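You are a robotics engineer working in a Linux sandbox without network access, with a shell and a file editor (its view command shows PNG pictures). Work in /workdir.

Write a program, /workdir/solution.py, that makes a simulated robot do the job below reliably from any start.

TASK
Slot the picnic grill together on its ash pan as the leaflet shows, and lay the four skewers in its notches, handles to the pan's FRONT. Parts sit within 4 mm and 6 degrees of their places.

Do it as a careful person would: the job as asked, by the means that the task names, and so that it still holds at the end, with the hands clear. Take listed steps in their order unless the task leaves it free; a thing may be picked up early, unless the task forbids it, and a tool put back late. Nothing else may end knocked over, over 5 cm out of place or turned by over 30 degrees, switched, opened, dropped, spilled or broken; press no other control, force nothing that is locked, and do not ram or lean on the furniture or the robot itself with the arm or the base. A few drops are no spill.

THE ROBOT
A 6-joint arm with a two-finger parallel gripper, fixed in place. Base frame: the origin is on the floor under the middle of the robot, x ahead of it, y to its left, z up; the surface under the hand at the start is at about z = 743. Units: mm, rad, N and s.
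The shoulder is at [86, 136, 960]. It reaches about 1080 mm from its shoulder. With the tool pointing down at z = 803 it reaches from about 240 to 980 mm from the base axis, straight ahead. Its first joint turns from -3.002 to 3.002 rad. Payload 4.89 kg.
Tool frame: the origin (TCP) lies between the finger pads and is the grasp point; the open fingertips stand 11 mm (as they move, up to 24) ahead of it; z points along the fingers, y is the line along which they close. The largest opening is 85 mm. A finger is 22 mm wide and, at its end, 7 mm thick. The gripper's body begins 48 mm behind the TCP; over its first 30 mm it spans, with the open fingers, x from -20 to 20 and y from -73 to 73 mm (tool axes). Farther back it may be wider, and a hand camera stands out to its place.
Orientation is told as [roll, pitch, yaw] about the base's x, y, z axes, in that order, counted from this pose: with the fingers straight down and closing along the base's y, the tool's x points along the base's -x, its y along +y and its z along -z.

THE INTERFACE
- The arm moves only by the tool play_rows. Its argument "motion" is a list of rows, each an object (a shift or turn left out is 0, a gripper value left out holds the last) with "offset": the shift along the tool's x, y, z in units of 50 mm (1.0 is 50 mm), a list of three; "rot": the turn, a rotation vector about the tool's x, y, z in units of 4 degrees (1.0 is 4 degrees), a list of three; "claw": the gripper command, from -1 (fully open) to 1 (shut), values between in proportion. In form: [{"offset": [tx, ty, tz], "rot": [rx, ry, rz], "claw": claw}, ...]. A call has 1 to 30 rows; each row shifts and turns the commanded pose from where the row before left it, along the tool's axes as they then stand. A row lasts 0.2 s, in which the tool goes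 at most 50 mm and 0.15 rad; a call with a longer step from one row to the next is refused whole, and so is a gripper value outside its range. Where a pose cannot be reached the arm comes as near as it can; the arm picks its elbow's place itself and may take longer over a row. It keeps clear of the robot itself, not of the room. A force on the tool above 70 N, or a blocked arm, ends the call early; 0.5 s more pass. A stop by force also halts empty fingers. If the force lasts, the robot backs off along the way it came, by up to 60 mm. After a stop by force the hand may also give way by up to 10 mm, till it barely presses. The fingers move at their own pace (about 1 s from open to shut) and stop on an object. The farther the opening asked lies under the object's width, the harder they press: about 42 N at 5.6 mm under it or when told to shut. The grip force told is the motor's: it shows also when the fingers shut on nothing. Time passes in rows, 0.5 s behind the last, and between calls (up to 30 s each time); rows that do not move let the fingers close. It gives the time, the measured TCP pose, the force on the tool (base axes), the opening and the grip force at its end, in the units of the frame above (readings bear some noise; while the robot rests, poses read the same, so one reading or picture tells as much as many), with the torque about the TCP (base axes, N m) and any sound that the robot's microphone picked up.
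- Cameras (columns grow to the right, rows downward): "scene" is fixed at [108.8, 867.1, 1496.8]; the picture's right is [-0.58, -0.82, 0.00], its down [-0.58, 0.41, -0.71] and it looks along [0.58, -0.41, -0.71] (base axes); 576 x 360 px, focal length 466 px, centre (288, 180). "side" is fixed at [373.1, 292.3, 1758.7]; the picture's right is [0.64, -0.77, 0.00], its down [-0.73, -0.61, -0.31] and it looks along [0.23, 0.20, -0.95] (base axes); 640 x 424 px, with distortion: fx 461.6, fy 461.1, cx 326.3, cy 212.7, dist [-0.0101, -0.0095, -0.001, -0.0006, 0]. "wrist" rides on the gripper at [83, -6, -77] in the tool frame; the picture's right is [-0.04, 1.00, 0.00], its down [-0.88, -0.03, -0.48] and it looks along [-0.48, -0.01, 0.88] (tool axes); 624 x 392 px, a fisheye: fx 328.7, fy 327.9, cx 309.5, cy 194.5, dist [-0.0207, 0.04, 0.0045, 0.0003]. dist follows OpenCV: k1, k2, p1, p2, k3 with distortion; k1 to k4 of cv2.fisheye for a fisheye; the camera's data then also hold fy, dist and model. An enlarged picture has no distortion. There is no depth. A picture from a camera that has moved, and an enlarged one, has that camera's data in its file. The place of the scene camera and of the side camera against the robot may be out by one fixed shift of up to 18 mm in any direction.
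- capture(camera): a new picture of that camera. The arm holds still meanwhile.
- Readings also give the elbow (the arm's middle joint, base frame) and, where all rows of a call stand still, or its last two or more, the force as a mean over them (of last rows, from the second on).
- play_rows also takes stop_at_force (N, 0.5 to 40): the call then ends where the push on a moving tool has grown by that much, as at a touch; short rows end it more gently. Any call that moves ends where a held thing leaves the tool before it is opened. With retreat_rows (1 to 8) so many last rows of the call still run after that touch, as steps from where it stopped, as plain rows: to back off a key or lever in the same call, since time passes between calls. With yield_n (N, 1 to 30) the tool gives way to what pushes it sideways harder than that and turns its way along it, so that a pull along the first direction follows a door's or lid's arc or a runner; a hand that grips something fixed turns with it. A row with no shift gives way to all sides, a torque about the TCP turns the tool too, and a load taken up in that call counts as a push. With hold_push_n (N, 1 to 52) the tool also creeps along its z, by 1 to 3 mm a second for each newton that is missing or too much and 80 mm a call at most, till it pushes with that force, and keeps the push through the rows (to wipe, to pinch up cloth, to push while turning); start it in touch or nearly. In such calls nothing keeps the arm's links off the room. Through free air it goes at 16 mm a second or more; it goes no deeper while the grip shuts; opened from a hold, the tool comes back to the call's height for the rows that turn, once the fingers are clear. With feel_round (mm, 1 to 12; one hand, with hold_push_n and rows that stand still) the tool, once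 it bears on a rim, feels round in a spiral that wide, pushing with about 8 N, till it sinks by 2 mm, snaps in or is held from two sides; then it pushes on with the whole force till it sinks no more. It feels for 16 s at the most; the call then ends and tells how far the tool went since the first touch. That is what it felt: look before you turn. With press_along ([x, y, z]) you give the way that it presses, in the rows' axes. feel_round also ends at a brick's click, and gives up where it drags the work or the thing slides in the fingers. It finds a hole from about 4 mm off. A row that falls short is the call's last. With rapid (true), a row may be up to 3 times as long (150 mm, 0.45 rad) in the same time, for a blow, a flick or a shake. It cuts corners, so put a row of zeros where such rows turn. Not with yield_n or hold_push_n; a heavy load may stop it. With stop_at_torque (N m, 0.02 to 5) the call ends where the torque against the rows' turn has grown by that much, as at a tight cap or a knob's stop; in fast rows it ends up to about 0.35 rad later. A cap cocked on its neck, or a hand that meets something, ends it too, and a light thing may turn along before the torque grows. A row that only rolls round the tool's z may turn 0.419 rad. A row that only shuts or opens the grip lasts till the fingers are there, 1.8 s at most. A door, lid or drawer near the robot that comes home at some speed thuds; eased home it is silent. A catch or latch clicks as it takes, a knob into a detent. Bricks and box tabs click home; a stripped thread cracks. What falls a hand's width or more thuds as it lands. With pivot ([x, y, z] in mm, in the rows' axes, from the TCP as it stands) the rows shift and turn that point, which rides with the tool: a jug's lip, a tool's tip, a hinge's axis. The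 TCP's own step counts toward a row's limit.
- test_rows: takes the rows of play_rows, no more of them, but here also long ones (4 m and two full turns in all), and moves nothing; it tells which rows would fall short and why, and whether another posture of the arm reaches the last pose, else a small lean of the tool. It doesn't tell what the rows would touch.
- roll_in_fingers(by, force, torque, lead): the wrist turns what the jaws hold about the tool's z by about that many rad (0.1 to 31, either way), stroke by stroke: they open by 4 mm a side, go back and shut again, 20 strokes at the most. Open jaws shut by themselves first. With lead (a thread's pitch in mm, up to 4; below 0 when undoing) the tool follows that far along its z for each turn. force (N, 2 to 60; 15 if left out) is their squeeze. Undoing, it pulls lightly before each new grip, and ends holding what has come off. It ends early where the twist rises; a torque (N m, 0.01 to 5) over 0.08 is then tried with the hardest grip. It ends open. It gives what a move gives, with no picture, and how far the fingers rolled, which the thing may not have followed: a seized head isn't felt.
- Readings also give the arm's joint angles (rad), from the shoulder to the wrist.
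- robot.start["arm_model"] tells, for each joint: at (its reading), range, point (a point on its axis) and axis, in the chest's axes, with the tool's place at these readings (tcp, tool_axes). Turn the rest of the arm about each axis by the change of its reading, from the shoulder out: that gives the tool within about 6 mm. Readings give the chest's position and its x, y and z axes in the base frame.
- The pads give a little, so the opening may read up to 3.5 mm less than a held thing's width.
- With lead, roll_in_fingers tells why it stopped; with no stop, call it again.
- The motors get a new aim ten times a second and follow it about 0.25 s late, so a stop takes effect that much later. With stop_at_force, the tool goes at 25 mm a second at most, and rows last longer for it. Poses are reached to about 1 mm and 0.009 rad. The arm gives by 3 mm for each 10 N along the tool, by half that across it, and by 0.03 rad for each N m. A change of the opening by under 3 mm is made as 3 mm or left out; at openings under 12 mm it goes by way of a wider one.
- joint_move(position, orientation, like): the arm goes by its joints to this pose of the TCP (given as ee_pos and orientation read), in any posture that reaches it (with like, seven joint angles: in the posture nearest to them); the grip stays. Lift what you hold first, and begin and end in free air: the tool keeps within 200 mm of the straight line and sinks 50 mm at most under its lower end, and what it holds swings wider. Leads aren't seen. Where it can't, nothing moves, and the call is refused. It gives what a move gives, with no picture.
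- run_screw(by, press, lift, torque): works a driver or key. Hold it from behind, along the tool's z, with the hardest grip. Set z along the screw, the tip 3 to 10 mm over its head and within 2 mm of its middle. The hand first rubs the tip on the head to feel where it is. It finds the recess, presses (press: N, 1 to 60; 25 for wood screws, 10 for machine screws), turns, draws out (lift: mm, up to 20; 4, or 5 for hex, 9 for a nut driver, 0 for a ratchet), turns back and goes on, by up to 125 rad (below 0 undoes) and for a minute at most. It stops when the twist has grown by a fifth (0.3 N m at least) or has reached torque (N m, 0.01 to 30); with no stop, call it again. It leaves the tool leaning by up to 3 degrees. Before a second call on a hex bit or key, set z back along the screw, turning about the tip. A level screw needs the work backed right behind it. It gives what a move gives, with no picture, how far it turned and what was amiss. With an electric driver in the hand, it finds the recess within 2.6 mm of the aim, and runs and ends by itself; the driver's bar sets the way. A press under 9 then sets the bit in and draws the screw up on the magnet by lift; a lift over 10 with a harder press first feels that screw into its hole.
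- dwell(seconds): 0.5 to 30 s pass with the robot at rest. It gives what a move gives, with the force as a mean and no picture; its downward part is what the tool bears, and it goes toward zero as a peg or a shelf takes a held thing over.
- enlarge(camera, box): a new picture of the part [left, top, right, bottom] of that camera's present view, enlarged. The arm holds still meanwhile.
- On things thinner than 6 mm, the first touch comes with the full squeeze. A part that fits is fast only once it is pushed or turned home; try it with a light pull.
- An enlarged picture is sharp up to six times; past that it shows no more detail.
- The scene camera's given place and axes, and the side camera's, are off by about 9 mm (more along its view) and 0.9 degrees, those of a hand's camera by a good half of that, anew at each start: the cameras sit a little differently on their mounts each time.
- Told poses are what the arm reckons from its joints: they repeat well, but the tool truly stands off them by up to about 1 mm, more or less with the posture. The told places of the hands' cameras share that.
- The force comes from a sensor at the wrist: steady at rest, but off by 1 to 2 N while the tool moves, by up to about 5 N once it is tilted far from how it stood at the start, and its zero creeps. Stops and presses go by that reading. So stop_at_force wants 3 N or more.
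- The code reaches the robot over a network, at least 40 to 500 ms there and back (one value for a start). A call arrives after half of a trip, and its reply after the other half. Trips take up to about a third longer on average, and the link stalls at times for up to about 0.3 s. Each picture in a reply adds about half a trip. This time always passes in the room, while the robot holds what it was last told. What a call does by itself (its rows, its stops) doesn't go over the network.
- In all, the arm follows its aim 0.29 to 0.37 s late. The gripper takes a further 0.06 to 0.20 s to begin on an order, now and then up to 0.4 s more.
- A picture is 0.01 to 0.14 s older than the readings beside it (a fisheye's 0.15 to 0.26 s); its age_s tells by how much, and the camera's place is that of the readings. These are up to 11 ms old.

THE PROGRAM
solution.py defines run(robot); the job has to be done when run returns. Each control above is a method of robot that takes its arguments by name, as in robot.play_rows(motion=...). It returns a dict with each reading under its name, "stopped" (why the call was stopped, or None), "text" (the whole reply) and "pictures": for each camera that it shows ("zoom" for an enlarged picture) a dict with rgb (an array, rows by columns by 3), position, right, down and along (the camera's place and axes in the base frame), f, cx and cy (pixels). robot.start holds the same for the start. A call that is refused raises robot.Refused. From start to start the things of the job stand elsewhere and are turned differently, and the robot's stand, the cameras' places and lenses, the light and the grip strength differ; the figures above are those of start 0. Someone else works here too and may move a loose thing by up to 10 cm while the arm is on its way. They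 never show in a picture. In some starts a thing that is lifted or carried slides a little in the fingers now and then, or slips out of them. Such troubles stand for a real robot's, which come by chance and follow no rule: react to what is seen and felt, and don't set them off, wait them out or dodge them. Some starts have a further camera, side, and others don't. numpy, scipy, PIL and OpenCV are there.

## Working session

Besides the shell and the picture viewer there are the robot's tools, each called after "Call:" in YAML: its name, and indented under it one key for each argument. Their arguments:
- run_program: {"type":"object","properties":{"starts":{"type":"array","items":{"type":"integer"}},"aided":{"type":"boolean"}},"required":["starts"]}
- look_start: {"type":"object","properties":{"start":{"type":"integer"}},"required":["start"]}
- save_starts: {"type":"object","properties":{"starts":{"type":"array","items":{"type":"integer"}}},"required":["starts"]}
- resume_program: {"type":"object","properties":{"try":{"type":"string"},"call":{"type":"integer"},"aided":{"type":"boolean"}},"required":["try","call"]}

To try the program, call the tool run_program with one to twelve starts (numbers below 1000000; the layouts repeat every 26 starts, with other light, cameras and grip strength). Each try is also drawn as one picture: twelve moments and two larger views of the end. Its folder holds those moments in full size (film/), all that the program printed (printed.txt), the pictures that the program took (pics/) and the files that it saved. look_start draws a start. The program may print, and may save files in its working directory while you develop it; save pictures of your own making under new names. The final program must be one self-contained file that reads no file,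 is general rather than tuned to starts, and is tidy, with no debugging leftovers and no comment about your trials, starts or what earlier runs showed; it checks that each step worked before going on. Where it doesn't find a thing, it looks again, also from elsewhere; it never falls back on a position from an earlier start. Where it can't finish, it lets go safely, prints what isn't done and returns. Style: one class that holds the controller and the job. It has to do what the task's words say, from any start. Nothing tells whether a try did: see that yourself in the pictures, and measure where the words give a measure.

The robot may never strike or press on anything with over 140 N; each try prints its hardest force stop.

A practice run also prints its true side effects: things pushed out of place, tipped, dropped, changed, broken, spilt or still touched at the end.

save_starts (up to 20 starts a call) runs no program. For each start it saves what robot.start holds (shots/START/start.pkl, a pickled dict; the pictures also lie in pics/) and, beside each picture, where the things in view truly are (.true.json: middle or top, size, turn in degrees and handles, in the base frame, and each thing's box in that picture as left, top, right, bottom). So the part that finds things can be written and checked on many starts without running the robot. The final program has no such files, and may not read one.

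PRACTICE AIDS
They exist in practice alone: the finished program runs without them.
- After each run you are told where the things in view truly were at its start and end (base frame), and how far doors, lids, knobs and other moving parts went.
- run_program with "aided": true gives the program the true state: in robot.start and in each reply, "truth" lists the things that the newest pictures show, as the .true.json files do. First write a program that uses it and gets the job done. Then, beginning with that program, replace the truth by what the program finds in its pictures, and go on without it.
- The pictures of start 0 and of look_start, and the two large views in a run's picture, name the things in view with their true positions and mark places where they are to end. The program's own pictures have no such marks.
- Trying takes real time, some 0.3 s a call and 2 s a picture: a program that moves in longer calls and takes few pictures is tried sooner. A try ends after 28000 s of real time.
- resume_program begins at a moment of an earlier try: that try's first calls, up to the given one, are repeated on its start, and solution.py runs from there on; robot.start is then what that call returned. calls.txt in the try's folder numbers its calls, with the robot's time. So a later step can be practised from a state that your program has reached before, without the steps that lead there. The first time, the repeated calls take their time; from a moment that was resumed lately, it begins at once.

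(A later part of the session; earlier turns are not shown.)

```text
   seated t 362.6 inhand [-14.9  -0.2  50.7] yaw -4.0 tilt 35 w 12.7 [-2.   0.8  7.6] [-0.03, -0.23, 0.04]
  result [-85.5   3.6 -16.9] 49
skewer t 375.6 moved [0. 0. 0.] tilt 0
  grasp [-81.   0.  17.] [ 0.  0. -1.]
  grip True 13.2 34.5 [ 0.42  0.61 -0.1 ]
   grip t 386.2 inhand [-1.2 -1.1  2.9] yaw 0.1 tilt 1 w 13.2 [ 0.42  0.61 -0.1 ] [-0.11, 0.07, 0.0]
  weight 1.05
   carry t 392.5 inhand [-1.9  0.3  3.8] yaw -0.1 tilt 1 w 13.2 [ 0.5 -0.1 -0.2] [-0.01, 0.09, 0.0]
  pan moved [0. 0. 0.]
   zoom t 392.5 inhand [-1.9  0.3  3.8] yaw -0.1 tilt 1 w 13.2 [ 0.5 -0.1 -0.2] [-0.01, 0.09, 0.0]
  down True 4.4 [-2.3  2.1  6.6] [-0.13, -0.2, 0.06] 12.7 [ 1.7 -3.7  4.4]
   seated t 397.2 inhand [-19.6   0.1  57. ] yaw -5.2 tilt 39 w 12.7 [-2.3  2.1  6.6] [-0.13, -0.2, 0.06]
   !! 399.7 ['heard: thud']
   !! 401.5 ['heard: thud']
  result [-86.5  49.1 -17.9] 49

start 4: the program ran to its end; ended at 411 s after 220 calls; force stops 0; side effects: mg right was pushed out of place; picture: runs/009_start4/film.png
truly, at the start (base frame, mm): steel ash pan middle [659.0, 314.0, 751.0], turned -101.0 degrees; black end plate middle [704.0, 728.0, 805.0], turned -5.0 degrees; red side plate middle [692.0, 593.0, 778.0], turned 175.0 degrees; black end plate middle [698.0, 659.0, 805.0], turned -5.0 degrees; red side plate middle [685.0, 524.0, 778.0], turned 175.0 degrees; fire grate middle [648.0, -62.0, 757.0], turned -4.0 degrees; flat skewer middle [662.0, 117.0, 755.0], turned -94.0 degrees; flat skewer middle [660.0, 85.0, 755.0], turned -94.0 degrees; flat skewer middle [682.0, 66.0, 755.0], turned 86.0 degrees; flat skewer middle [655.0, 20.0, 755.0], turned -94.0 degrees; skewer board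 middle [654.0, 4.0, 743.0], turned -94.0 degrees
truly, at the end (base frame, mm): steel ash pan middle [659.0, 311.0, 751.0], turned -101.0 degrees; black end plate middle [555.0, 437.0, 753.0], turned 1.0 degrees; red side plate middle [575.0, 329.0, 819.0], turned -94.0 degrees; black end plate middle [639.0, 209.0, 799.0], turned 169.0 degrees; red side plate middle [716.0, 301.0, 818.0], turned 86.0 degrees; fire grate middle [642.0, 303.0, 881.0], turned -94.0 degrees; flat skewer middle [821.0, 285.0, 878.0], turned 173.0 degrees; flat skewer middle [787.0, 289.0, 878.0], turned 172.0 degrees; flat skewer middle [703.0, 499.0, 747.0], turned 67.0 degrees; flat skewer middle [623.0, 241.0, 879.0], turned -101.0 degrees; skewer board middle [708.0, 296.0, 867.0], turned 176.0 degrees; plate rack middle [692.0, 619.0, 749.0], turned -95.0 degrees
[ 0.  0. -1.]
  grip True 14.7 44.3 [ 2.08 -0.22  6.74]
   grip t 285.7 inhand [-0.4  0.2 -7.5] yaw -0.9 tilt 7 w 14.7 [ 2.08 -0.22  6.74] [0.02, -0.19, -0.01]
  weight 7.04
   carry t 293.2 inhand [-0.6 -0.3 -7.2] yaw -0.9 tilt 7 w 14.7 [ 0.3 -0.2 -0.6] [0.01, 0.09, -0.01]
  pan moved [0. 0. 0.]
   zoom t 293.2 inhand [-0.6 -0.3 -7.2] yaw -0.9 tilt 7 w 14.7 [ 0.3 -0.2 -0.6] [0.01, 0.09, -0.01]
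  down True 1.6 [-1.2  0.7  6. ] [-0.1, -0.37, 0.05] 14.4 [-1.4  1.1  1.6]
   seated t 298.3 inhand [-0.4  0.5  9.1] yaw 1.1 tilt 11 w 14.4 [-1.2  0.7  6. ] [-0.1, -0.37, 0.05]
  result [-2.1  2.1 13.8] 8
skewer t 311.4 moved [ 75. 176. 124.] tilt 4
  grasp [-90.   0.  17.] [ 0.  0. -1.]
  grip False 0.0 35.7 [0.52 1.31 2.85]
   grip t 323.7 inhand [ 1.6  0.7 -2.2] yaw -0.1 tilt 10 w 0.0 [0.52 1.31 2.85] [-0.11, 0.04, 0.01]
  weight 4.06
   carry t 331.3 inhand [ -9.1  80.7 -34.6] yaw -14.0 tilt 9 w 0.0 [ 0.8  0.  -0.4] [-0.04, 0.12, 0.01]
  pan moved [0. 0. 0.]
   zoom t 331.3 inhand [ -9.1  80.7 -34.6] yaw -14.0 tilt 9 w 0.0 [ 0.8  0.  -0.4] [-0.04, 0.12, 0.01]
LOST
skewer t 338.2 moved [ 77. 207. 124.] tilt 4
  grasp [-90.   0.  17.] [ 0.  0. -1.]
  grip False 0.0 32.3 [0.41 0.76 2.91]
   grip t 350.4 inhand [ 0.9  0.7 -2.1] yaw 0.0 tilt 10 w 0.0 [0.41 0.76 2.91] [-0.09, 0.09, 0.0]
  weight 4.5
   carry t 357.9 inhand [ 95.1  23.2 -21.6] yaw -108.0 tilt 0 w 0.0 [ 0.6  0.5 -0.1] [-0.11, 0.09, 0.0]
  pan moved [0. 0. 0.]
   zoom t 357.9 inhand [ 95.1  23.2 -21.6] yaw -108.0 tilt 0 w 0.0 [ 0.6  0.5 -0.1] [-0.11, 0.09, 0.0]
LOST
skewer t 364.9 moved [ 74. 277. 121.] tilt 0
  grasp [-90.   0.  17.] [ 0.  0. -1.]
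  grip True 14.7 44.6 [-0.01  0.15  0.25]
   grip t 377.9 inhand [1.8 0.6 2.5] yaw 0.0 tilt 0 w 14.7 [-0.01  0.15  0.25] [-0.08, -0.04, 0.01]
  weight 1.31
   carry t 386.2 inhand [1.3 0.3 1.9] yaw 0.1 tilt 4 w 14.4 [ 0.2  0.8 -0.9] [-0.15, 0.06, 0.0]
  pan moved [0. 0. 0.]
   zoom t 386.2 inhand [1.3 0.3 1.9] yaw 0.1 tilt 4 w 14.4 [ 0.2  0.8 -0.9] [-0.15, 0.06, 0.0]
  down False 13.6 [ 0.1  0.  -0.8] [-0.03, 0.06, 0.01] 14.4 [-0.4  1.9  0. ]
  down False 11.8 [-0.3  0.  -0.3] [-0.02, 0.0, 0.01] 14.4 [-0.9  2.2  0. ]
  down False 10.4 [-0.4 -0.3 -0.7] [0.02, -0.01, 0.01] 14.4 [-0.   1.7  0. ]
  down False 9.9 [0.2 0.8 0.2] [-0.06, 0.06, 0.02] 14.4 [0.2 2.2 0. ]
  down False 10.0 [0.1 0.8 0.6] [-0.11, 0.06, 0.03] 14.4 [-0.   2.5  0. ]
   seated t 404.1 inhand [ 0.6  0.3 16.6] yaw -1.0 tilt 12 w 14.4 [0.1 0.8 0.6] [-0.11, 0.06, 0.03]
  result [ 1.4  1.  23.8] 6

start 7: the program ran to its end; ended at 306 s after 216 calls; force stops 0; side effects: none; picture: runs/009_start7/film.png
truly, at the start (base frame, mm): steel ash pan middle [682.0, 290.0, 756.0], turned -85.0 degrees; black end plate middle [585.0, 689.0, 808.0], turned 13.0 degrees; red side plate middle [615.0, 561.0, 782.0], turned 13.0 degrees; black end plate middle [601.0, 624.0, 808.0], turned 13.0 degrees; red side plate middle [631.0, 497.0, 782.0], turned 13.0 degrees; fire grate middle [686.0, -99.0, 762.0], turned -175.0 degrees; flat skewer middle [677.0, 130.0, 760.0], turned -101.0 degrees; flat skewer middle [686.0, 68.0, 762.0], turned -82.0 degrees; flat skewer middle [691.0, 32.0, 762.0], turned -82.0 degrees; flat skewer middle [696.0, -4.0, 762.0], turned -82.0 degrees; skewer board middle [698.0, -21.0, 749.0], turned -82.0 degrees
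truly, at the end (base frame, mm): steel ash pan middle [681.0, 279.0, 756.0], turned -83.0 degrees; black end plate middle [670.0, 379.0, 803.0], turned 7.0 degrees; red side plate middle [612.0, 271.0, 829.0], turned -84.0 degrees; black end plate middle [692.0, 178.0, 803.0], turned -173.0 degrees; red side plate middle [750.0, 287.0, 829.0], turned -84.0 degrees; fire grate middle [682.0, 278.0, 813.0], turned -83.0 degrees; flat skewer middle [678.0, 123.0, 760.0], turned -97.0 degrees; flat skewer middle [655.0, 300.0, 856.0], turned -83.0 degrees; flat skewer middle [660.0, 251.0, 856.0], turned -83.0 degrees; flat skewer middle [666.0, 202.0, 856.0], turned -83.0 degrees; skewer board middle [698.0, -21.0, 749.0], turned -82.0 degrees; picnic grill leaflet middle [996.0, 306.0, 870.0], turned -67.0 degrees; plate rack middle [608.0, 587.0, 754.0], turned -77.0 degrees
.1 tilt 0 w 3.9 [ 0.6  0.3 -2.4] [-0.02, 0.05, 0.0]
  result [2.2 1.8 0.6] 0
skewer t 210.4 moved [0. 0. 0.] tilt 1
  grasp [-87.   0.  17.] [ 0.  0. -1.]
  grip False 0.0 20.2 [0.19 4.46 1.87]
   grip t 218.5 inhand [  0.7  -8.3 -16.7] yaw 3.8 tilt 1 w 0.0 [0.19 4.46 1.87] [0.25, -0.19, 0.07]
  weight 0.13
   carry t 223.6 inhand [   2.2 -239.5 -142.7] yaw -12.1 tilt 1 w 0.0 [0.6 0.2 0.6] [-0.02, 0.08, -0.01]
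  pan moved [ -1. -11.   0.]
   zoom t 223.6 inhand [   2.2 -239.5 -142.7] yaw -12.1 tilt 1 w 0.0 [0.6 0.2 0.6] [-0.02, 0.08, -0.01]
LOST
skewer t 228.9 moved [0. 0. 0.] tilt 0
  grasp [-87.   0.  17.] [ 0.  0. -1.]
  grip True 14.0 25.0 [ 0.17 -0.55  1.11]
   grip t 237.2 inhand [-1.6  0.   0.2] yaw -0.2 tilt 0 w 14.0 [ 0.17 -0.55  1.11] [0.12, 0.05, 0.01]
  weight 1.25
   carry t 242.5 inhand [-1.5 -0.1 -0.3] yaw -0.1 tilt 0 w 14.0 [0.4 0.  0.5] [0.01, 0.08, 0.0]
  pan moved [0. 0. 0.]
   zoom t 242.5 inhand [-1.5 -0.1 -0.3] yaw -0.1 tilt 0 w 14.0 [0.4 0.  0.5] [0.01, 0.08, 0.0]
  down True 1.3 [0.5 0.7 0.6] [-0.02, 0.1, 0.02] 14.0 [ 0.3 -1.3  1.3]
   seated t 246.0 inhand [-0.9  0.3 -0.6] yaw -0.1 tilt 0 w 14.0 [0.5 0.7 0.6] [-0.02, 0.1, 0.02]
  result [-0.7 -0.6 -0.5] 0
skewer t 255.5 moved [0. 0. 0.] tilt 0
  grasp [-87.   0.  17.] [ 0.  0. -1.]
  grip True 14.0 24.8 [ 0.22 -0.02  0.82]
   grip t 263.9 inhand [-1.8 -0.4  0.4] yaw -0.3 tilt 0 w 14.0 [ 0.22 -0.02  0.82] [0.0, 0.06, 0.01]
  weight 0.76
   carry t 269.4 inhand [-1.7 -0.7 -0.5] yaw -0.2 tilt 0 w 14.0 [ 0.4 -0.1  0.1] [0.0, 0.09, 0.0]
  pan moved [0. 0. 0.]
   zoom t 269.4 inhand [-1.7 -0.7 -0.5] yaw -0.2 tilt 0 w 14.0 [ 0.4 -0.1  0.1] [0.0, 0.09, 0.0]
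  down True 0.4 [0.5 0.7 0.1] [-0.03, 0.11, 0.01] 14.0 [ 0.6 -1.3  0.4]
   seated t 273.0 inhand [-2.2  0.3 -0.5] yaw -0.2 tilt 0 w 14.0 [0.5 0.7 0.1] [-0.03, 0.11, 0.01]
  result [-1.7 -0.6 -0.5] 0
skewer t 283.4 moved [0. 0. 0.] tilt 0
  grasp [-87.   0.  17.] [ 0.  0. -1.]
  grip True 14.0 25.2 [0.47 0.2  1.05]
   grip t 292.9 inhand [-1.7  0.3  0.8] yaw -0.1 tilt 0 w 14.0 [0.47 0.2  1.05] [-0.02, 0.1, 0.0]
  weight 1.31
   carry t 297.9 inhand [-1.5 -0.9  0.7] yaw -0.1 tilt 0 w 14.0 [ 0.7 -0.2  0.2] [0.03, 0.13, 0.0]
  pan moved [0. 0. 0.]
   zoom t 297.9 inhand [-1.5 -0.9  0.7] yaw -0.1 tilt 0 w 14.0 [ 0.7 -0.2  0.2] [0.03, 0.13, 0.0]
  down True -0.2 [0.3 0.5 0.2] [-0.02, 0.08, 0.02] 14.0 [ 0.3 -1.2 -0.2]
   seated t 301.5 inhand [-1.9  0.2  0.9] yaw -0.1 tilt 0 w 14.0 [0.3 0.5 0.2] [-0.02, 0.08, 0.02]
  result [-1.7 -0.7 -0.5] 0

start 12: the program ran to its end; ended at 316 s after 220 calls; force stops 0; side effects: mg skewer2 on the floor; mg skewer3 on the floor; picture: runs/009_start12/film.png
truly, at the start (base frame, mm): steel ash pan middle [621.0, 311.0, 764.0], turned -83.0 degrees; black end plate middle [628.0, 730.0, 817.0], turned 178.0 degrees; red side plate middle [639.0, 583.0, 791.0], turned 160.0 degrees; black end plate middle [609.0, 673.0, 817.0], turned -162.0 degrees; red side plate middle [621.0, 523.0, 791.0], turned 178.0 degrees; fire grate middle [656.0, -95.0, 770.0], turned -168.0 degrees; flat skewer middle [615.0, 102.0, 770.0], turned -78.0 degrees; flat skewer middle [623.0, 66.0, 770.0], turned -78.0 degrees; flat skewer middle [626.0, 33.0, 770.0], turned -81.0 degrees; flat skewer middle [637.0, -5.0, 770.0], turned -78.0 degrees; skewer board middle [641.0, -22.0, 757.0], turned -78.0 degrees
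truly, at the end (base frame, mm): steel ash pan middle [623.0, 311.0, 764.0], turned -83.0 degrees; black end plate middle [636.0, 210.0, 812.0], turned -173.0 degrees; red side plate middle [634.0, 574.0, 786.0], turned 154.0 degrees; black end plate middle [625.0, 645.0, 810.0], turned -159.0 degrees; red side plate middle [696.0, 322.0, 831.0], turned -84.0 degrees; fire grate middle [624.0, 313.0, 795.0], turned 97.0 degrees; flat skewer middle [592.0, 386.0, 808.0], turned -84.0 degrees; flat skewer middle [597.0, 337.0, 809.0], turned -84.0 degrees; flat skewer middle [61.0, 368.0, 10.0], turned 71.0 degrees; flat skewer middle [62.0, 325.0, 10.0], turned -98.0 degrees; plate rack middle [625.0, 632.0, 763.0], turned -92.0 degrees; skewer board middle [641.0, -22.0, 757.0], turned -78.0 degrees
.03, 0.09, 0.02]
  weight 1.02
   carry t 228.1 inhand [ 0.  -0.  -1.9] yaw 0.0 tilt 0 w 14.4 [ 0.3 -1.  -0.5] [0.16, 0.05, 0.01]
  pan moved [0. 0. 0.]
   zoom t 228.1 inhand [ 0.  -0.  -1.9] yaw 0.0 tilt 0 w 14.4 [ 0.3 -1.  -0.5] [0.16, 0.05, 0.01]
  down True 2.5 [ 0.3 -0.3  0. ] [0.05, 0.05, 0.03] 14.4 [ 0.4 -0.4  2.5]
   seated t 231.7 inhand [-0.3  0.7 -1.9] yaw 0.0 tilt 0 w 14.4 [ 0.3 -0.3  0. ] [0.05, 0.05, 0.03]
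  result [  1.3   3.  -57.4] 27
skewer t 241.3 moved [0. 0. 0.] tilt 0
  grasp [-89.   0.  17.] [ 0.  0. -1.]
  grip True 14.4 34.5 [ 0.41 -0.53  0.54]
   grip t 249.1 inhand [-1.8 -0.2 -2.2] yaw 0.0 tilt 0 w 14.4 [ 0.41 -0.53  0.54] [0.11, 0.1, 0.01]
  weight 0.11
   carry t 254.6 inhand [-1.2 -0.3 -2.1] yaw 0.1 tilt 0 w 14.4 [-0.2 -0.3 -0.2] [0.04, -0.02, 0.02]
  pan moved [0. 0. 0.]
   zoom t 254.6 inhand [-1.2 -0.3 -2.1] yaw 0.1 tilt 0 w 14.4 [-0.2 -0.3 -0.2] [0.04, -0.02, 0.02]
  down True 2.0 [ 0.3 -0.1  0.9] [0.07, 0.03, 0.09] 14.4 [1.2 0.3 2. ]
   seated t 258.2 inhand [-1.3  0.7 -2.6] yaw 0.0 tilt 0 w 14.4 [ 0.3 -0.1  0.9] [0.07, 0.03, 0.09]
  result [  0.2   2.9 -56.4] 27
skewer t 268.0 moved [-1.  2.  0.] tilt 0
  grasp [-89.   0.  17.] [ 0.  0. -1.]
  grip True 14.4 34.9 [-0.01 -0.46  0.54]
   grip t 275.7 inhand [-0.3  0.2 -2.3] yaw 0.2 tilt 0 w 14.4 [-0.01 -0.46  0.54] [0.05, -0.01, 0.01]
  weight 0.44
   carry t 281.0 inhand [-0.4 -0.4 -2. ] yaw -0.3 tilt 0 w 14.4 [ 0.3 -0.4  0.3] [0.05, 0.06, 0.01]
  pan moved [0. 0. 0.]
   zoom t 281.0 inhand [-0.4 -0.4 -2. ] yaw -0.3 tilt 0 w 14.4 [ 0.3 -0.4  0.3] [0.05, 0.06, 0.01]
  down True 2.3 [0.4 0.7 0.4] [0.15, -0.06, 0.27] 14.4 [1.7 0.6 2.3]
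   seated t 284.8 inhand [-0.8  0.7 -1.9] yaw -0.3 tilt 0 w 14.4 [0.4 0.7 0.4] [0.15, -0.06, 0.27]
   !! 287.6 ['heard: thud, thud']
  result [  0.3  54.  -56.4] 27
skewer t 294.5 moved [0. 0. 0.] tilt 0
  grasp [-89.   0.  17.] [ 0.  0. -1.]
  grip True 14.4 35.0 [ 0.25 -0.49  1.38]
   grip t 302.1 inhand [-0.3 -0.4 -2.1] yaw 0.1 tilt 0 w 14.4 [ 0.25 -0.49  1.38] [0.09, 0.02, 0.04]
  weight 1.18
   carry t 307.5 inhand [-0.4 -0.2 -1.4] yaw 0.1 tilt 0 w 14.4 [ 0.2 -0.6 -0.2] [0.1, 0.05, 0.01]
  pan moved [0. 0. 0.]
   zoom t 307.5 inhand [-0.4 -0.2 -2.4] yaw 0.1 tilt 0 w 14.4 [ 0.2 -0.6 -0.2] [0.1, 0.05, 0.01]
  down True 2.6 [ 0.3 -0.1  1.7] [0.04, -0.16, 0.03] 14.4 [1.5 0.2 2.6]
   seated t 311.1 inhand [0.1 0.4 1.4] yaw 0.1 tilt 2 w 14.4 [ 0.3 -0.1  1.7] [0.04, -0.16, 0.03]
   !! 313.9 ['heard: thud, thud']
  result [  0.3 104.2 -57.4] 27

start 13: the program ran to its end; ended at 303 s after 217 calls; force stops 0; side effects: mg skewer0 on the floor; mg skewer1 on the floor; mg skewer2 on the floor; mg skewer3 on the floor; picture: runs/009_start13/film.png
truly, at the start (base frame, mm): steel ash pan middle [590.0, 359.0, 748.0], turned -82.0 degrees; black end plate middle [532.0, 751.0, 800.0], turned 13.0 degrees; red side plate middle [562.0, 626.0, 775.0], turned -5.0 degrees; black end plate middle [547.0, 687.0, 800.0], turned 13.0 degrees; red side plate middle [576.0, 562.0, 775.0], turned -167.0 degrees; fire grate middle [579.0, -43.0, 754.0], turned 170.0 degrees; flat skewer middle [609.0, 134.0, 753.0], turned -100.0 degrees; flat skewer middle [611.0, 102.0, 753.0], turned -99.0 degrees; flat skewer middle [604.0, 66.0, 753.0], turned -104.0 degrees; flat skewer middle [593.0, 38.0, 753.0], turned -100.0 degrees; skewer board middle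 [590.0, 23.0, 741.0], turned -100.0 degrees
truly, at the end (base frame, mm): steel ash pan middle [591.0, 359.0, 748.0], turned -83.0 degrees; black end plate middle [578.0, 457.0, 795.0], turned 7.0 degrees; red side plate middle [558.0, 604.0, 765.0], turned -16.0 degrees; black end plate middle [603.0, 260.0, 795.0], turned -173.0 degrees; red side plate middle [659.0, 367.0, 820.0], turned -83.0 degrees; fire grate middle [592.0, 360.0, 805.0], turned 97.0 degrees; flat skewer middle [-92.0, 367.0, -5.0], turned -82.0 degrees; flat skewer middle [-63.0, 319.0, -4.0], turned -168.0 degrees; flat skewer middle [-94.0, 272.0, -5.0], turned -83.0 degrees; flat skewer middle [2.0, 250.0, -5.0], turned -90.0 degrees; picnic grill leaflet middle [901.0, 395.0, 863.0], turned -76.0 degrees; plate rack middle [555.0, 650.0, 747.0], turned -77.0 degrees; skewer board middle [590.0, 23.0, 741.0], turned -100.0 degrees
[ 0.   0.  -0.9] [-0.01, 0.02, -0.02]
  pan moved [0. 0. 0.]
   zoom t 213.5 inhand [-0.2 -0.1 -3. ] yaw 0.5 tilt 0 w 14.1 [ 0.   0.  -0.9] [-0.01, 0.02, -0.02]
  down True -1.5 [0.2 0.1 0.7] [0.02, -0.22, 0.0] 14.1 [ 0.6  2.1 -1.5]
   seated t 216.9 inhand [-0.1  0.5 -1.4] yaw 0.5 tilt 1 w 14.1 [0.2 0.1 0.7] [0.02, -0.22, 0.0]
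   !! 220.0 ['heard: thud, thud']
  result [  10.7 -330.1  -93.7] 0
skewer t 226.6 moved [0. 0. 0.] tilt 0
  grasp [-86.   0.  17.] [ 0.  0. -1.]
  grip True 14.1 42.6 [0.13 0.19 0.42]
   grip t 235.0 inhand [-0.6 -0.1 -3.7] yaw 0.0 tilt 0 w 14.1 [0.13 0.19 0.42] [0.04, 0.02, 0.0]
  weight 1.39
   carry t 240.2 inhand [-0.8  0.5 -4.1] yaw 0.3 tilt 0 w 14.1 [-0.1 -0.1 -0.9] [0.0, 0.01, -0.03]
  pan moved [0. 0. 0.]
   zoom t 240.2 inhand [-0.9 -0.5 -4.1] yaw 0.3 tilt 0 w 14.1 [-0.1 -0.1 -0.9] [0.0, 0.01, -0.03]
  down True -0.8 [ 0.  -0.2  1.4] [0.05, -0.25, -0.01] 14.1 [ 0.4  1.8 -0.8]
   seated t 243.6 inhand [-0.9 -0.4 -2.3] yaw 0.3 tilt 1 w 14.1 [ 0.  -0.2  1.4] [0.05, -0.25, -0.01]
   !! 246.7 ['heard: thud, thud']
  result [  -0.6 -316.6  -93.7] 0
skewer t 253.6 moved [0. 0. 0.] tilt 0
  grasp [-86.   0.  17.] [ 0.  0. -1.]
  grip True 14.1 42.8 [ 0.14  0.04 -0.24]
   grip t 262.4 inhand [-0.1  0.2 -4.7] yaw 0.0 tilt 0 w 14.1 [ 0.14  0.04 -0.24] [-0.02, 0.04, -0.02]
  weight 0.86
   carry t 267.6 inhand [ 0.9 -0.2 -4.9] yaw 0.4 tilt 1 w 14.1 [ 0.  -0.6 -0.3] [0.09, 0.0, -0.02]
  pan moved [0. 0. 0.]
   zoom t 267.6 inhand [ 0.9 -0.2 -4.9] yaw 0.4 tilt 1 w 14.1 [ 0.  -0.6 -0.3] [0.09, 0.0, -0.02]
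  down True 0.7 [ 0.2 -0.4  1. ] [0.07, -0.2, -0.01] 14.1 [-0.1  1.9  0.7]
   seated t 271.0 inhand [ 0.7 -0.4 -2.5] yaw 0.4 tilt 1 w 14.1 [ 0.2 -0.4  1. ] [0.07, -0.2, -0.01]
   !! 273.9 ['heard: thud, thud']
  result [ -15.  -294.7  -93.7] 0
skewer t 280.9 moved [0. 0. 0.] tilt 0
  grasp [-86.   0.  17.] [ 0.  0. -1.]
  grip True 14.1 43.2 [ 0.33 -0.32  0.09]
   grip t 289.3 inhand [ 0.2  0.8 -4.8] yaw 0.2 tilt 0 w 14.1 [ 0.33 -0.32  0.09] [0.07, 0.04, -0.02]
  weight 1.06
   carry t 294.5 inhand [-0.   0.4 -4.7] yaw 0.1 tilt 0 w 14.1 [ 0.1 -0.2 -0.5] [0.01, 0.04, -0.02]
  pan moved [0. 0. 0.]
   zoom t 294.5 inhand [-0.   0.4 -4.7] yaw 0.1 tilt 0 w 14.1 [ 0.1 -0.2 -0.5] [0.01, 0.04, -0.02]
  down True 1.2 [ 0.2 -0.1  1.1] [0.02, -0.21, -0.03] 14.1 [-0.5  1.4  1.2]
   seated t 297.9 inhand [ 0.2 -0.4 -3.1] yaw 0.1 tilt 1 w 14.1 [ 0.2 -0.1  1.1] [0.02, -0.21, -0.03]
   !! 300.8 ['heard: thud, thud']
  result [-575.7   36.1 -851.7] 178

start 14: the program ran to its end; ended at 339 s after 200 calls; force stops 0; side effects: none; picture: runs/009_start14/film.png
truly, at the start (base frame, mm): steel ash pan middle [696.0, 329.0, 760.0], turned -82.0 degrees; black end plate middle [741.0, 752.0, 812.0], turned -14.0 degrees; red side plate middle [710.0, 624.0, 786.0], turned 166.0 degrees; black end plate middle [725.0, 687.0, 812.0], turned -14.0 degrees; red side plate middle [694.0, 559.0, 786.0], turned 166.0 degrees; fire grate middle [696.0, -40.0, 765.0], turned -180.0 degrees; flat skewer middle [695.0, 142.0, 764.0], turned -90.0 degrees; flat skewer middle [695.0, 110.0, 764.0], turned -90.0 degrees; flat skewer middle [708.0, 80.0, 764.0], turned -88.0 degrees; flat skewer middle [710.0, 44.0, 764.0], turned -91.0 degrees; skewer board middle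 [696.0, 28.0, 752.0], turned -90.0 degrees
truly, at the end (base frame, mm): steel ash pan middle [696.0, 329.0, 760.0], turned -82.0 degrees; black end plate middle [739.0, 749.0, 812.0], turned -13.0 degrees; red side plate middle [627.0, 321.0, 826.0], turned -82.0 degrees; black end plate middle [710.0, 230.0, 807.0], turned -172.0 degrees; red side plate middle [764.0, 341.0, 826.0], turned 98.0 degrees; fire grate middle [695.0, 330.0, 790.0], turned -82.0 degrees; flat skewer middle [665.0, 404.0, 849.0], turned -82.0 degrees; flat skewer middle [671.0, 354.0, 852.0], turned -82.0 degrees; flat skewer middle [702.0, 90.0, 764.0], turned 91.0 degrees; flat skewer middle [685.0, 256.0, 858.0], turned -82.0 degrees; skewer board middle [696.0, 28.0, 752.0], turned -90.0 degrees; picnic grill leaflet middle [1034.0, 363.0, 874.0], turned -102.0 degrees

  grip True 14.4 24.7 [-0.01  0.26  0.37]
   grip t 234.2 inhand [ 0.5 -0.2 -0.6] yaw -0.2 tilt 0 w 14.4 [-0.01  0.26  0.37] [-0.05, 0.02, 0.01]
  weight 1.2
   carry t 240.6 inhand [ 0.1 -0.2 -0.6] yaw -0.1 tilt 0 w 14.4 [-0.1 -0.3 -0.8] [0.04, 0.01, 0.0]
  pan moved [0. 0. 0.]
   zoom t 240.6 inhand [ 0.1 -0.2 -1.6] yaw -0.1 tilt 0 w 14.4 [-0.1 -0.3 -0.8] [0.04, 0.01, 0.0]
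  down True 0.6 [ 0.1 -0.1 -0.2] [0.01, 0.05, 0.01] 14.4 [-0.8  0.6  0.6]
   seated t 245.3 inhand [ 0.6  0.  -0.2] yaw -0.1 tilt 0 w 14.4 [ 0.1 -0.1 -0.2] [0.01, 0.05, 0.01]
  result [ -0.7   3.9 -11.9] 4
skewer t 257.5 moved [0. 0. 0.] tilt 0
  grasp [-88.   0.  17.] [ 0.  0. -1.]
  grip True 14.4 24.8 [0.23 0.16 0.16]
   grip t 267.3 inhand [ 0.2 -0.7 -1.2] yaw -0.3 tilt 0 w 14.4 [0.23 0.16 0.16] [-0.02, 0.02, 0.0]
  weight 0.96
   carry t 273.7 inhand [ 0.6 -0.3 -2.4] yaw -0.2 tilt 3 w 14.4 [-0.1 -0.4 -0.5] [0.05, -0.01, -0.01]
  pan moved [0. 0. 0.]
   zoom t 273.7 inhand [ 0.6 -0.3 -3.4] yaw -0.2 tilt 3 w 14.4 [-0.1 -0.4 -0.5] [0.05, -0.01, -0.01]
  down True 2.1 [-0.2  0.4 -0.1] [0.1, -0.1, 0.16] 14.4 [-0.8  0.9  2.1]
   seated t 278.3 inhand [-0.2  0.3 -3. ] yaw 0.6 tilt 3 w 14.4 [-0.2  0.4 -0.1] [0.1, -0.1, 0.16]
  result [-0.6  3.8 -8.9] 4
skewer t 290.3 moved [0. 0. 0.] tilt 0
  grasp [-88.   0.  17.] [ 0.  0. -1.]
  grip True 14.4 25.2 [ 0.18  0.15 -0.03]
   grip t 300.0 inhand [ 0.4 -0.2 -1.7] yaw -0.1 tilt 0 w 14.4 [ 0.18  0.15 -0.03] [0.0, 0.06, 0.02]
  weight 0.89
   !! 305.2 ['stopped in row 4: the held thing left the tool; the commanded pose is now the measured one']
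   carry t 305.2 inhand [-1.000e-01 -6.180e+01 -1.424e+02] yaw 176.9 tilt 180 w 0.0 [ 0.  -0.1 -0.5] [0.02, -0.01, 0.02]
  pan moved [0. 0. 0.]
   zoom t 305.2 inhand [-1.000e-01 -6.180e+01 -1.424e+02] yaw 176.9 tilt 180 w 0.0 [ 0.  -0.1 -0.5] [0.02, -0.01, 0.02]
LOST
skewer t 311.1 moved [0. 0. 0.] tilt 0
  grasp [-88.   0.  17.] [ 0.  0. -1.]
  grip True 14.4 24.3 [-0.14  0.42 -0.09]
   grip t 321.0 inhand [-0.2 -0.1 -0.2] yaw 0.1 tilt 0 w 14.4 [-0.14  0.42 -0.09] [-0.1, -0.03, 0.0]
  weight 1.01
   carry t 327.2 inhand [ 0.6 -0.8  0.4] yaw -0.0 tilt 0 w 14.4 [ 0.2 -0.2 -0.6] [0.0, 0.06, 0.01]
  pan moved [0. 0. 0.]
   zoom t 327.2 inhand [ 0.6 -0.8  0.4] yaw -0.0 tilt 0 w 14.4 [ 0.2 -0.2 -0.6] [0.0, 0.06, 0.01]
  down True 2.5 [0.2 0.1 5.4] [0.03, -0.19, 0.02] 14.0 [1.  0.1 2.5]
   seated t 331.8 inhand [0.1 0.3 7.8] yaw -0.0 tilt 8 w 14.0 [0.2 0.1 5.4] [0.03, -0.19, 0.02]
  result [ 1.6  3.4 -2.9] 4

start 18: the program ran to its end; ended at 348 s after 217 calls; force stops 1, the hardest at 185 N; side effects: none; picture: runs/009_start18/film.png
truly, at the start (base frame, mm): steel ash pan middle [536.0, 358.0, 759.0], turned -82.0 degrees; black end plate middle [559.0, 780.0, 811.0], turned 7.0 degrees; red side plate middle [574.0, 650.0, 786.0], turned -173.0 degrees; black end plate middle [566.0, 714.0, 811.0], turned 7.0 degrees; red side plate middle [582.0, 584.0, 786.0], turned -173.0 degrees; fire grate middle [568.0, -7.0, 764.0], turned 179.0 degrees; flat skewer middle [577.0, 196.0, 763.0], turned -104.0 degrees; flat skewer middle [572.0, 148.0, 763.0], turned -91.0 degrees; flat skewer middle [577.0, 112.0, 763.0], turned -91.0 degrees; flat skewer middle [570.0, 80.0, 763.0], turned -91.0 degrees; plate rack middle [570.0, 686.0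, 758.0], turned -83.0 degrees
truly, at the end (base frame, mm): steel ash pan middle [537.0, 358.0, 759.0], turned -82.0 degrees; black end plate middle [524.0, 458.0, 806.0], turned 8.0 degrees; red side plate middle [468.0, 348.0, 832.0], turned -83.0 degrees; black end plate middle [550.0, 258.0, 806.0], turned -172.0 degrees; red side plate middle [606.0, 367.0, 832.0], turned 97.0 degrees; fire grate middle [538.0, 357.0, 816.0], turned -82.0 degrees; flat skewer middle [577.0, 196.0, 763.0], turned -104.0 degrees; flat skewer middle [511.0, 379.0, 860.0], turned -82.0 degrees; flat skewer middle [518.0, 330.0, 860.0], turned -82.0 degrees; flat skewer middle [525.0, 282.0, 860.0], turned -82.0 degrees; skewer board middle [570.0, 64.0, 751.0], turned -91.0 degrees; plate rack middle [570.0, 675.0, 758.0], turned -83.0 degrees; picnic grill leaflet middle [889.0, 424.0, 873.0], turned -97.0 degrees
 185 N']
skewer t 291.4 moved [0. 0. 0.] tilt 0
  grasp [-87.   0.  17.] [ 0.  0. -1.]
   !! 293.9 ['stops so far: 1, the hardest at 185 N']
   !! 297.6 ['stops so far: 1, the hardest at 185 N']
   !! 300.8 ['stops so far: 1, the hardest at 185 N']
  grip True 13.9 39.2 [-0.06 -0.23  0.06]
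   grip t 300.8 inhand [-0.6  0.6  0.3] yaw -0.1 tilt 0 w 13.9 [-0.06 -0.23  0.06] [0.06, 0.0, 0.02]
   !! 302.9 ['stops so far: 1, the hardest at 185 N']
  weight 0.78
   !! 306.7 ['stops so far: 1, the hardest at 185 N']
   carry t 306.7 inhand [-0.3 -0.3  0.7] yaw 0.2 tilt 0 w 13.9 [ 0.1 -0.3 -0.8] [0.06, 0.03, 0.0]
  pan moved [0. 0. 0.]
   zoom t 306.7 inhand [-0.3 -0.3  0.7] yaw 0.2 tilt 0 w 13.9 [ 0.1 -0.3 -0.8] [0.06, 0.03, 0.0]
   !! 309.1 ['stops so far: 1, the hardest at 185 N']
   !! 311.2 ['stops so far: 1, the hardest at 185 N']
  down True 0.3 [-0.1 -0.4  0.1] [0.05, 0.0, 0.01] 13.9 [ 0.7 -0.2  0.3]
   seated t 311.2 inhand [-0.7  0.1  0.5] yaw 0.2 tilt 0 w 13.9 [-0.1 -0.4  0.1] [0.05, 0.0, 0.01]
   !! 313.3 ['stops so far: 1, the hardest at 185 N']
   !! 315.0 ['stops so far: 1, the hardest at 185 N']
   !! 316.9 ['stops so far: 1, the hardest at 185 N']
  result [-0.1 -0.5  0.5] 0
   !! 320.2 ['stops so far: 1, the hardest at 185 N']
   !! 322.8 ['stops so far: 1, the hardest at 185 N']
skewer t 322.8 moved [0. 0. 0.] tilt 0
  grasp [-87.   0.  17.] [ 0.  0. -1.]
   !! 325.3 ['stops so far: 1, the hardest at 185 N']
   !! 329.0 ['stops so far: 1, the hardest at 185 N']
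   !! 331.8 ['stops so far: 1, the hardest at 185 N']
  grip True 14.4 38.7 [-0.19  0.08  0.46]
   grip t 331.8 inhand [-0.3 -0.2  0.3] yaw -0.0 tilt 0 w 14.4 [-0.19  0.08  0.46] [0.01, -0.01, 0.02]
   !! 333.9 ['stops so far: 1, the hardest at 185 N']
  weight 1.4
   !! 337.7 ['stops so far: 1, the hardest at 185 N']
   carry t 337.7 inhand [-0.7  0.5  0.4] yaw 0.3 tilt 0 w 13.9 [ 0.  -1.2 -0.7] [0.17, 0.01, 0.01]
  pan moved [0. 0. 0.]
   zoom t 337.7 inhand [-0.8 -0.5  0.4] yaw 0.3 tilt 0 w 13.9 [ 0.  -1.2 -0.7] [0.17, 0.01, 0.01]
   !! 340.1 ['stops so far: 1, the hardest at 185 N']
   !! 342.2 ['stops so far: 1, the hardest at 185 N']
  down True 0.9 [-0.2 -0.2 -0.4] [0.04, 0.0, 0.02] 13.9 [0.9 0.4 0.9]
   seated t 342.2 inhand [-0.8  0.3 -0.1] yaw 0.3 tilt 0 w 13.9 [-0.2 -0.2 -0.4] [0.04, 0.0, 0.02]
   !! 344.2 ['stops so far: 1, the hardest at 185 N']
   !! 345.9 ['stops so far: 1, the hardest at 185 N']
   !! 347.8 ['stops so far: 1, the hardest at 185 N']
  result [0.1 0.3 0.5] 0

start 19: the program ran to its end; ended at 312 s after 216 calls; force stops 0; side effects: none; picture: runs/009_start19/film.png
truly, at the start (base frame, mm): steel ash pan middle [551.0, 200.0, 767.0], turned -92.0 degrees; black end plate middle [545.0, 599.0, 817.0], turned 0.0 degrees; red side plate middle [546.0, 473.0, 792.0], turned -179.0 degrees; black end plate middle [545.0, 535.0, 817.0], turned 0.0 degrees; red side plate middle [546.0, 408.0, 792.0], turned -165.0 degrees; fire grate middle [555.0, -183.0, 773.0], turned -177.0 degrees; flat skewer middle [622.0, 25.0, 776.0], turned 101.0 degrees; flat skewer middle [546.0, -21.0, 774.0], turned -87.0 degrees; flat skewer middle [537.0, -52.0, 774.0], turned -86.0 degrees; flat skewer middle [550.0, -93.0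, 774.0], turned -87.0 degrees; skewer board middle [551.0, -110.0, 761.0], turned -87.0 degrees
truly, at the end (base frame, mm): steel ash pan middle [552.0, 199.0, 767.0], turned -92.0 degrees; black end plate middle [555.0, 297.0, 812.0], turned -2.0 degrees; red side plate middle [484.0, 202.0, 837.0], turned 88.0 degrees; black end plate middle [549.0, 102.0, 812.0], turned 178.0 degrees; red side plate middle [619.0, 198.0, 837.0], turned 88.0 degrees; fire grate middle [552.0, 198.0, 822.0], turned -92.0 degrees; flat skewer middle [622.0, 25.0, 776.0], turned 103.0 degrees; flat skewer middle [530.0, 224.0, 864.0], turned -92.0 degrees; flat skewer middle [530.0, 176.0, 864.0], turned -92.0 degrees; flat skewer middle [527.0, 129.0, 864.0], turned -92.0 degrees; plate rack middle [545.0, 497.0, 765.0], turned -90.0 degrees; skewer board middle [551.0, -110.0, 761.0], turned -87.0 degrees

  grasp [-84.   0.  17.] [ 0.  0. -1.]
  grip True 0.0 13.9 [ 0.15 -0.09  5.27]
   grip t 223.1 inhand [ 1.8  1.8 -2.6] yaw 1.3 tilt 7 w 0.0 [ 0.15 -0.09  5.27] [-0.05, -0.04, 0.02]
   !! 224.4 ['stopped in row 3: the held thing left the tool; the commanded pose is now the measured one']
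  weight 1.05
   carry t 231.3 inhand [  97.5 -244.2 -132.9] yaw -165.1 tilt 7 w 0.0 [ 0.8 -0.1  0.9] [0.02, 0.11, -0.01]
  pan moved [0. 0. 0.]
   zoom t 231.3 inhand [  97.5 -244.2 -132.9] yaw -165.1 tilt 7 w 0.0 [ 0.8 -0.1  0.9] [0.02, 0.11, -0.01]
LOST
skewer t 236.7 moved [0. 0. 0.] tilt 0
  grasp [-84.   0.  17.] [ 0.  0. -1.]
  grip True 13.6 24.7 [0.41 0.02 1.11]
   grip t 244.4 inhand [-0.  -0.4 -0.2] yaw 0.1 tilt 0 w 13.6 [0.41 0.02 1.11] [0.0, 0.15, 0.02]
  weight 1.11
   carry t 249.8 inhand [-0.5 -0.2  0.5] yaw 0.0 tilt 0 w 13.6 [-0.3 -1.2  0. ] [0.15, -0.03, 0.01]
  pan moved [0. 0. 0.]
   zoom t 249.8 inhand [-0.5 -0.2  0.5] yaw 0.0 tilt 0 w 13.6 [-0.3 -1.2  0. ] [0.15, -0.03, 0.01]
  down True 0.0 [0.  0.1 1.6] [-0.02, 0.0, 0.01] 13.6 [-0.2  0.5  0. ]
   seated t 253.3 inhand [-0.8 -0.1 -0.1] yaw 0.0 tilt 0 w 13.6 [0.  0.1 1.6] [-0.02, 0.0, 0.01]
  result [-1.   0.4 -0.3] 0
skewer t 263.1 moved [0. 0. 0.] tilt 0
  grasp [-84.   0.  17.] [ 0.  0. -1.]
  grip True 13.6 24.0 [ 0.08 -0.83  1.19]
   grip t 271.0 inhand [ 0.7 -0.4 -0.7] yaw -0.0 tilt 0 w 13.6 [ 0.08 -0.83  1.19] [0.11, 0.05, 0.03]
  weight 1.19
   carry t 276.4 inhand [ 0.6 -0.8  0.1] yaw 0.0 tilt 0 w 13.6 [ 0.2 -0.5  0.5] [0.06, 0.06, 0.01]
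  pan moved [0. 0. 0.]
   zoom t 276.4 inhand [ 0.6 -0.8 -0.9] yaw 0.0 tilt 0 w 13.6 [ 0.2 -0.5  0.5] [0.06, 0.06, 0.01]
  down True 0.1 [ 0.4 -0.5  0.6] [0.04, 0.0, 0.01] 13.6 [0.2 0.5 0.1]
   seated t 280.0 inhand [ 0.5 -0.5 -0.4] yaw 0.0 tilt 0 w 13.6 [ 0.4 -0.5  0.6] [0.04, 0.0, 0.01]
  result [ 0.7  0.1 -0.3] 0
skewer t 289.8 moved [0. 0. 0.] tilt 0
  grasp [-84.   0.  17.] [ 0.  0. -1.]
  grip True 13.6 23.6 [ 0.23 -0.11  1.8 ]
   grip t 297.5 inhand [-0.3 -0.8 -0.5] yaw -0.1 tilt 0 w 13.6 [ 0.23 -0.11  1.8 ] [0.05, 0.06, 0.01]
  weight 1.81
   carry t 302.8 inhand [-0.8 -0.2 -0.1] yaw -0.2 tilt 0 w 13.6 [ 0.8 -0.5  0.3] [0.06, 0.14, 0.0]
  pan moved [0. 0. 0.]
   zoom t 302.8 inhand [-0.8 -0.2 -0.1] yaw -0.2 tilt 0 w 13.6 [ 0.8 -0.5  0.3] [0.06, 0.14, 0.0]
  down True 0.0 [ 0.3 -0.2  0.7] [0.03, 0.07, 0.0] 13.6 [0.  0.4 0. ]
   seated t 306.5 inhand [-0.8 -0.1 -0.6] yaw -0.2 tilt 0 w 13.6 [ 0.3 -0.2  0.7] [0.03, 0.07, 0.0]
  result [-0.7  0.6 -0.3] 0

start 21: the program ran to its end; ended at 346 s after 216 calls; force stops 0; side effects: none; picture: runs/009_start21/film.png
truly, at the start (base frame, mm): steel ash pan middle [746.0, 179.0, 752.0], turned -93.0 degrees; black end plate middle [791.0, 573.0, 804.0], turned -1.0 degrees; red side plate middle [799.0, 447.0, 779.0], turned 15.0 degrees; black end plate middle [801.0, 508.0, 803.0], turned -178.0 degrees; red side plate middle [772.0, 395.0, 779.0], turned 179.0 degrees; fire grate middle [712.0, -210.0, 758.0], turned 178.0 degrees; flat skewer middle [725.0, 0.0, 757.0], turned -91.0 degrees; flat skewer middle [717.0, -31.0, 757.0], turned -87.0 degrees; flat skewer middle [703.0, -80.0, 757.0], turned -93.0 degrees; flat skewer middle [723.0, -109.0, 757.0], turned -91.0 degrees
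truly, at the end (base frame, mm): steel ash pan middle [747.0, 179.0, 752.0], turned -93.0 degrees; black end plate middle [752.0, 278.0, 799.0], turned -3.0 degrees; red side plate middle [679.0, 183.0, 824.0], turned 87.0 degrees; black end plate middle [742.0, 80.0, 799.0], turned 177.0 degrees; red side plate middle [771.0, 402.0, 762.0], turned 180.0 degrees; fire grate middle [748.0, 177.0, 809.0], turned -93.0 degrees; flat skewer middle [743.0, 252.0, 827.0], turned -92.0 degrees; flat skewer middle [741.0, 204.0, 827.0], turned -92.0 degrees; flat skewer middle [738.0, 155.0, 827.0], turned -93.0 degrees; flat skewer middle [735.0, 106.0, 827.0], turned -93.0 degrees; skewer board middle [722.0, -126.0, 745.0], turned -91.0 degrees; plate rack middle [789.0, 480.0, 751.0], turned -90.0 degrees
truly, parts that move: brown carton back bottom flap turns from 90 (shut) to 0 (open) degrees: 0 at the start, 0 to 0 on the way, 0 at the end; brown carton right bottom flap turns from 90 (shut) to 0 (open) degrees: -0 at the start, -0 to -0 on the way, -0 at the end
aw 0.1 tilt 0 w 14.0 [-0.04 -0.31  0.07] [0.03, 0.01, 0.04]
  weight 0.93
   carry t 236.7 inhand [-1.5 -0.3  2.7] yaw 0.1 tilt 0 w 14.0 [-0.6 -0.6 -1.2] [0.08, -0.07, -0.01]
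  pan moved [0. 0. 0.]
   zoom t 236.7 inhand [-1.5 -0.3  2.7] yaw 0.1 tilt 0 w 14.0 [-0.6 -0.6 -1.2] [0.08, -0.07, -0.01]
  down True 1.2 [-0.3 -0.2 -0.2] [0.02, -0.02, 0.04] 14.0 [ 1.3 -1.4  1.2]
   seated t 241.3 inhand [-1.  -0.3  3. ] yaw 0.1 tilt 0 w 14.0 [-0.3 -0.2 -0.2] [0.02, -0.02, 0.04]
  result [ 14.3   0.2 -23.7] 22
skewer t 252.7 moved [0. 0. 0.] tilt 0
  grasp [-86.   0.  17.] [ 0.  0. -1.]
  grip True 14.0 32.7 [-0.35 -0.86 -0.2 ]
   grip t 262.8 inhand [-0.3 -0.1  3.5] yaw -0.2 tilt 0 w 14.0 [-0.35 -0.86 -0.2 ] [0.12, -0.07, 0.02]
  weight 0.83
   carry t 269.2 inhand [-0.8 -0.5  3.6] yaw 0.1 tilt 0 w 14.0 [-0.4 -0.6 -0.6] [0.07, -0.05, 0.01]
  pan moved [0. 0. 0.]
   zoom t 269.2 inhand [-0.8 -0.5  3.6] yaw 0.1 tilt 0 w 14.0 [-0.4 -0.6 -0.6] [0.07, -0.05, 0.01]
  down True 1.3 [ 0.  -0.4 -0.6] [0.04, 0.02, 0.02] 14.0 [ 1.1 -1.7  1.3]
   seated t 273.9 inhand [-1.2  0.2  3.2] yaw 0.1 tilt 0 w 14.0 [ 0.  -0.4 -0.6] [0.04, 0.02, 0.02]
  result [ 14.9   0.5 -23.7] 22
skewer t 285.6 moved [0. 0. 0.] tilt 0
  grasp [-86.   0.  17.] [ 0.  0. -1.]
  grip True 14.0 32.5 [-0.5  -0.28  0.2 ]
   grip t 295.6 inhand [-0.5 -0.4  3.8] yaw 0.0 tilt 0 w 14.0 [-0.5  -0.28  0.2 ] [0.03, -0.06, 0.02]
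  weight 0.31
   carry t 302.1 inhand [-0.6 -0.1  3.3] yaw 0.0 tilt 0 w 14.0 [-0.1 -0.8 -1.2] [0.1, -0.01, 0.01]
  pan moved [0. 0. 0.]
   zoom t 302.1 inhand [-0.6 -0.1  3.3] yaw 0.0 tilt 0 w 14.0 [-0.1 -0.8 -1.2] [0.1, -0.01, 0.01]
  down True 0.1 [-1.1 -0.3 -1. ] [0.06, -0.13, 0.03] 14.0 [ 0.7 -1.   0.1]
   seated t 306.8 inhand [-1.3 -0.3  3.2] yaw 0.0 tilt 0 w 14.0 [-1.1 -0.3 -1. ] [0.06, -0.13, 0.03]
  result [ 14.4  -0.3 -23.7] 22
skewer t 319.0 moved [0. 0. 0.] tilt 0
  grasp [-86.   0.  17.] [ 0.  0. -1.]
  grip True 14.0 32.7 [ 0.15  0.16 -0.65]
   grip t 329.1 inhand [-0.2 -0.4  4.2] yaw 0.1 tilt 0 w 14.0 [ 0.15  0.16 -0.65] [-0.06, 0.0, 0.02]
  weight -0.28
   carry t 335.3 inhand [-0.9  0.6  4.3] yaw 0.2 tilt 0 w 13.7 [-0.1 -0.7 -0.5] [0.09, -0.02, 0.0]
  pan moved [0. 0. 0.]
   zoom t 335.3 inhand [-0.9  0.6  4.3] yaw 0.2 tilt 0 w 13.7 [-0.1 -0.7 -0.5] [0.09, -0.02, 0.0]
  down True -0.6 [-0.4  0.  -1.2] [0.01, -0.04, 0.04] 13.7 [ 0.3 -1.1 -0.6]
   seated t 340.0 inhand [-0.4  0.5  4.3] yaw 0.2 tilt 0 w 13.7 [-0.4  0.  -1.2] [0.01, -0.04, 0.04]
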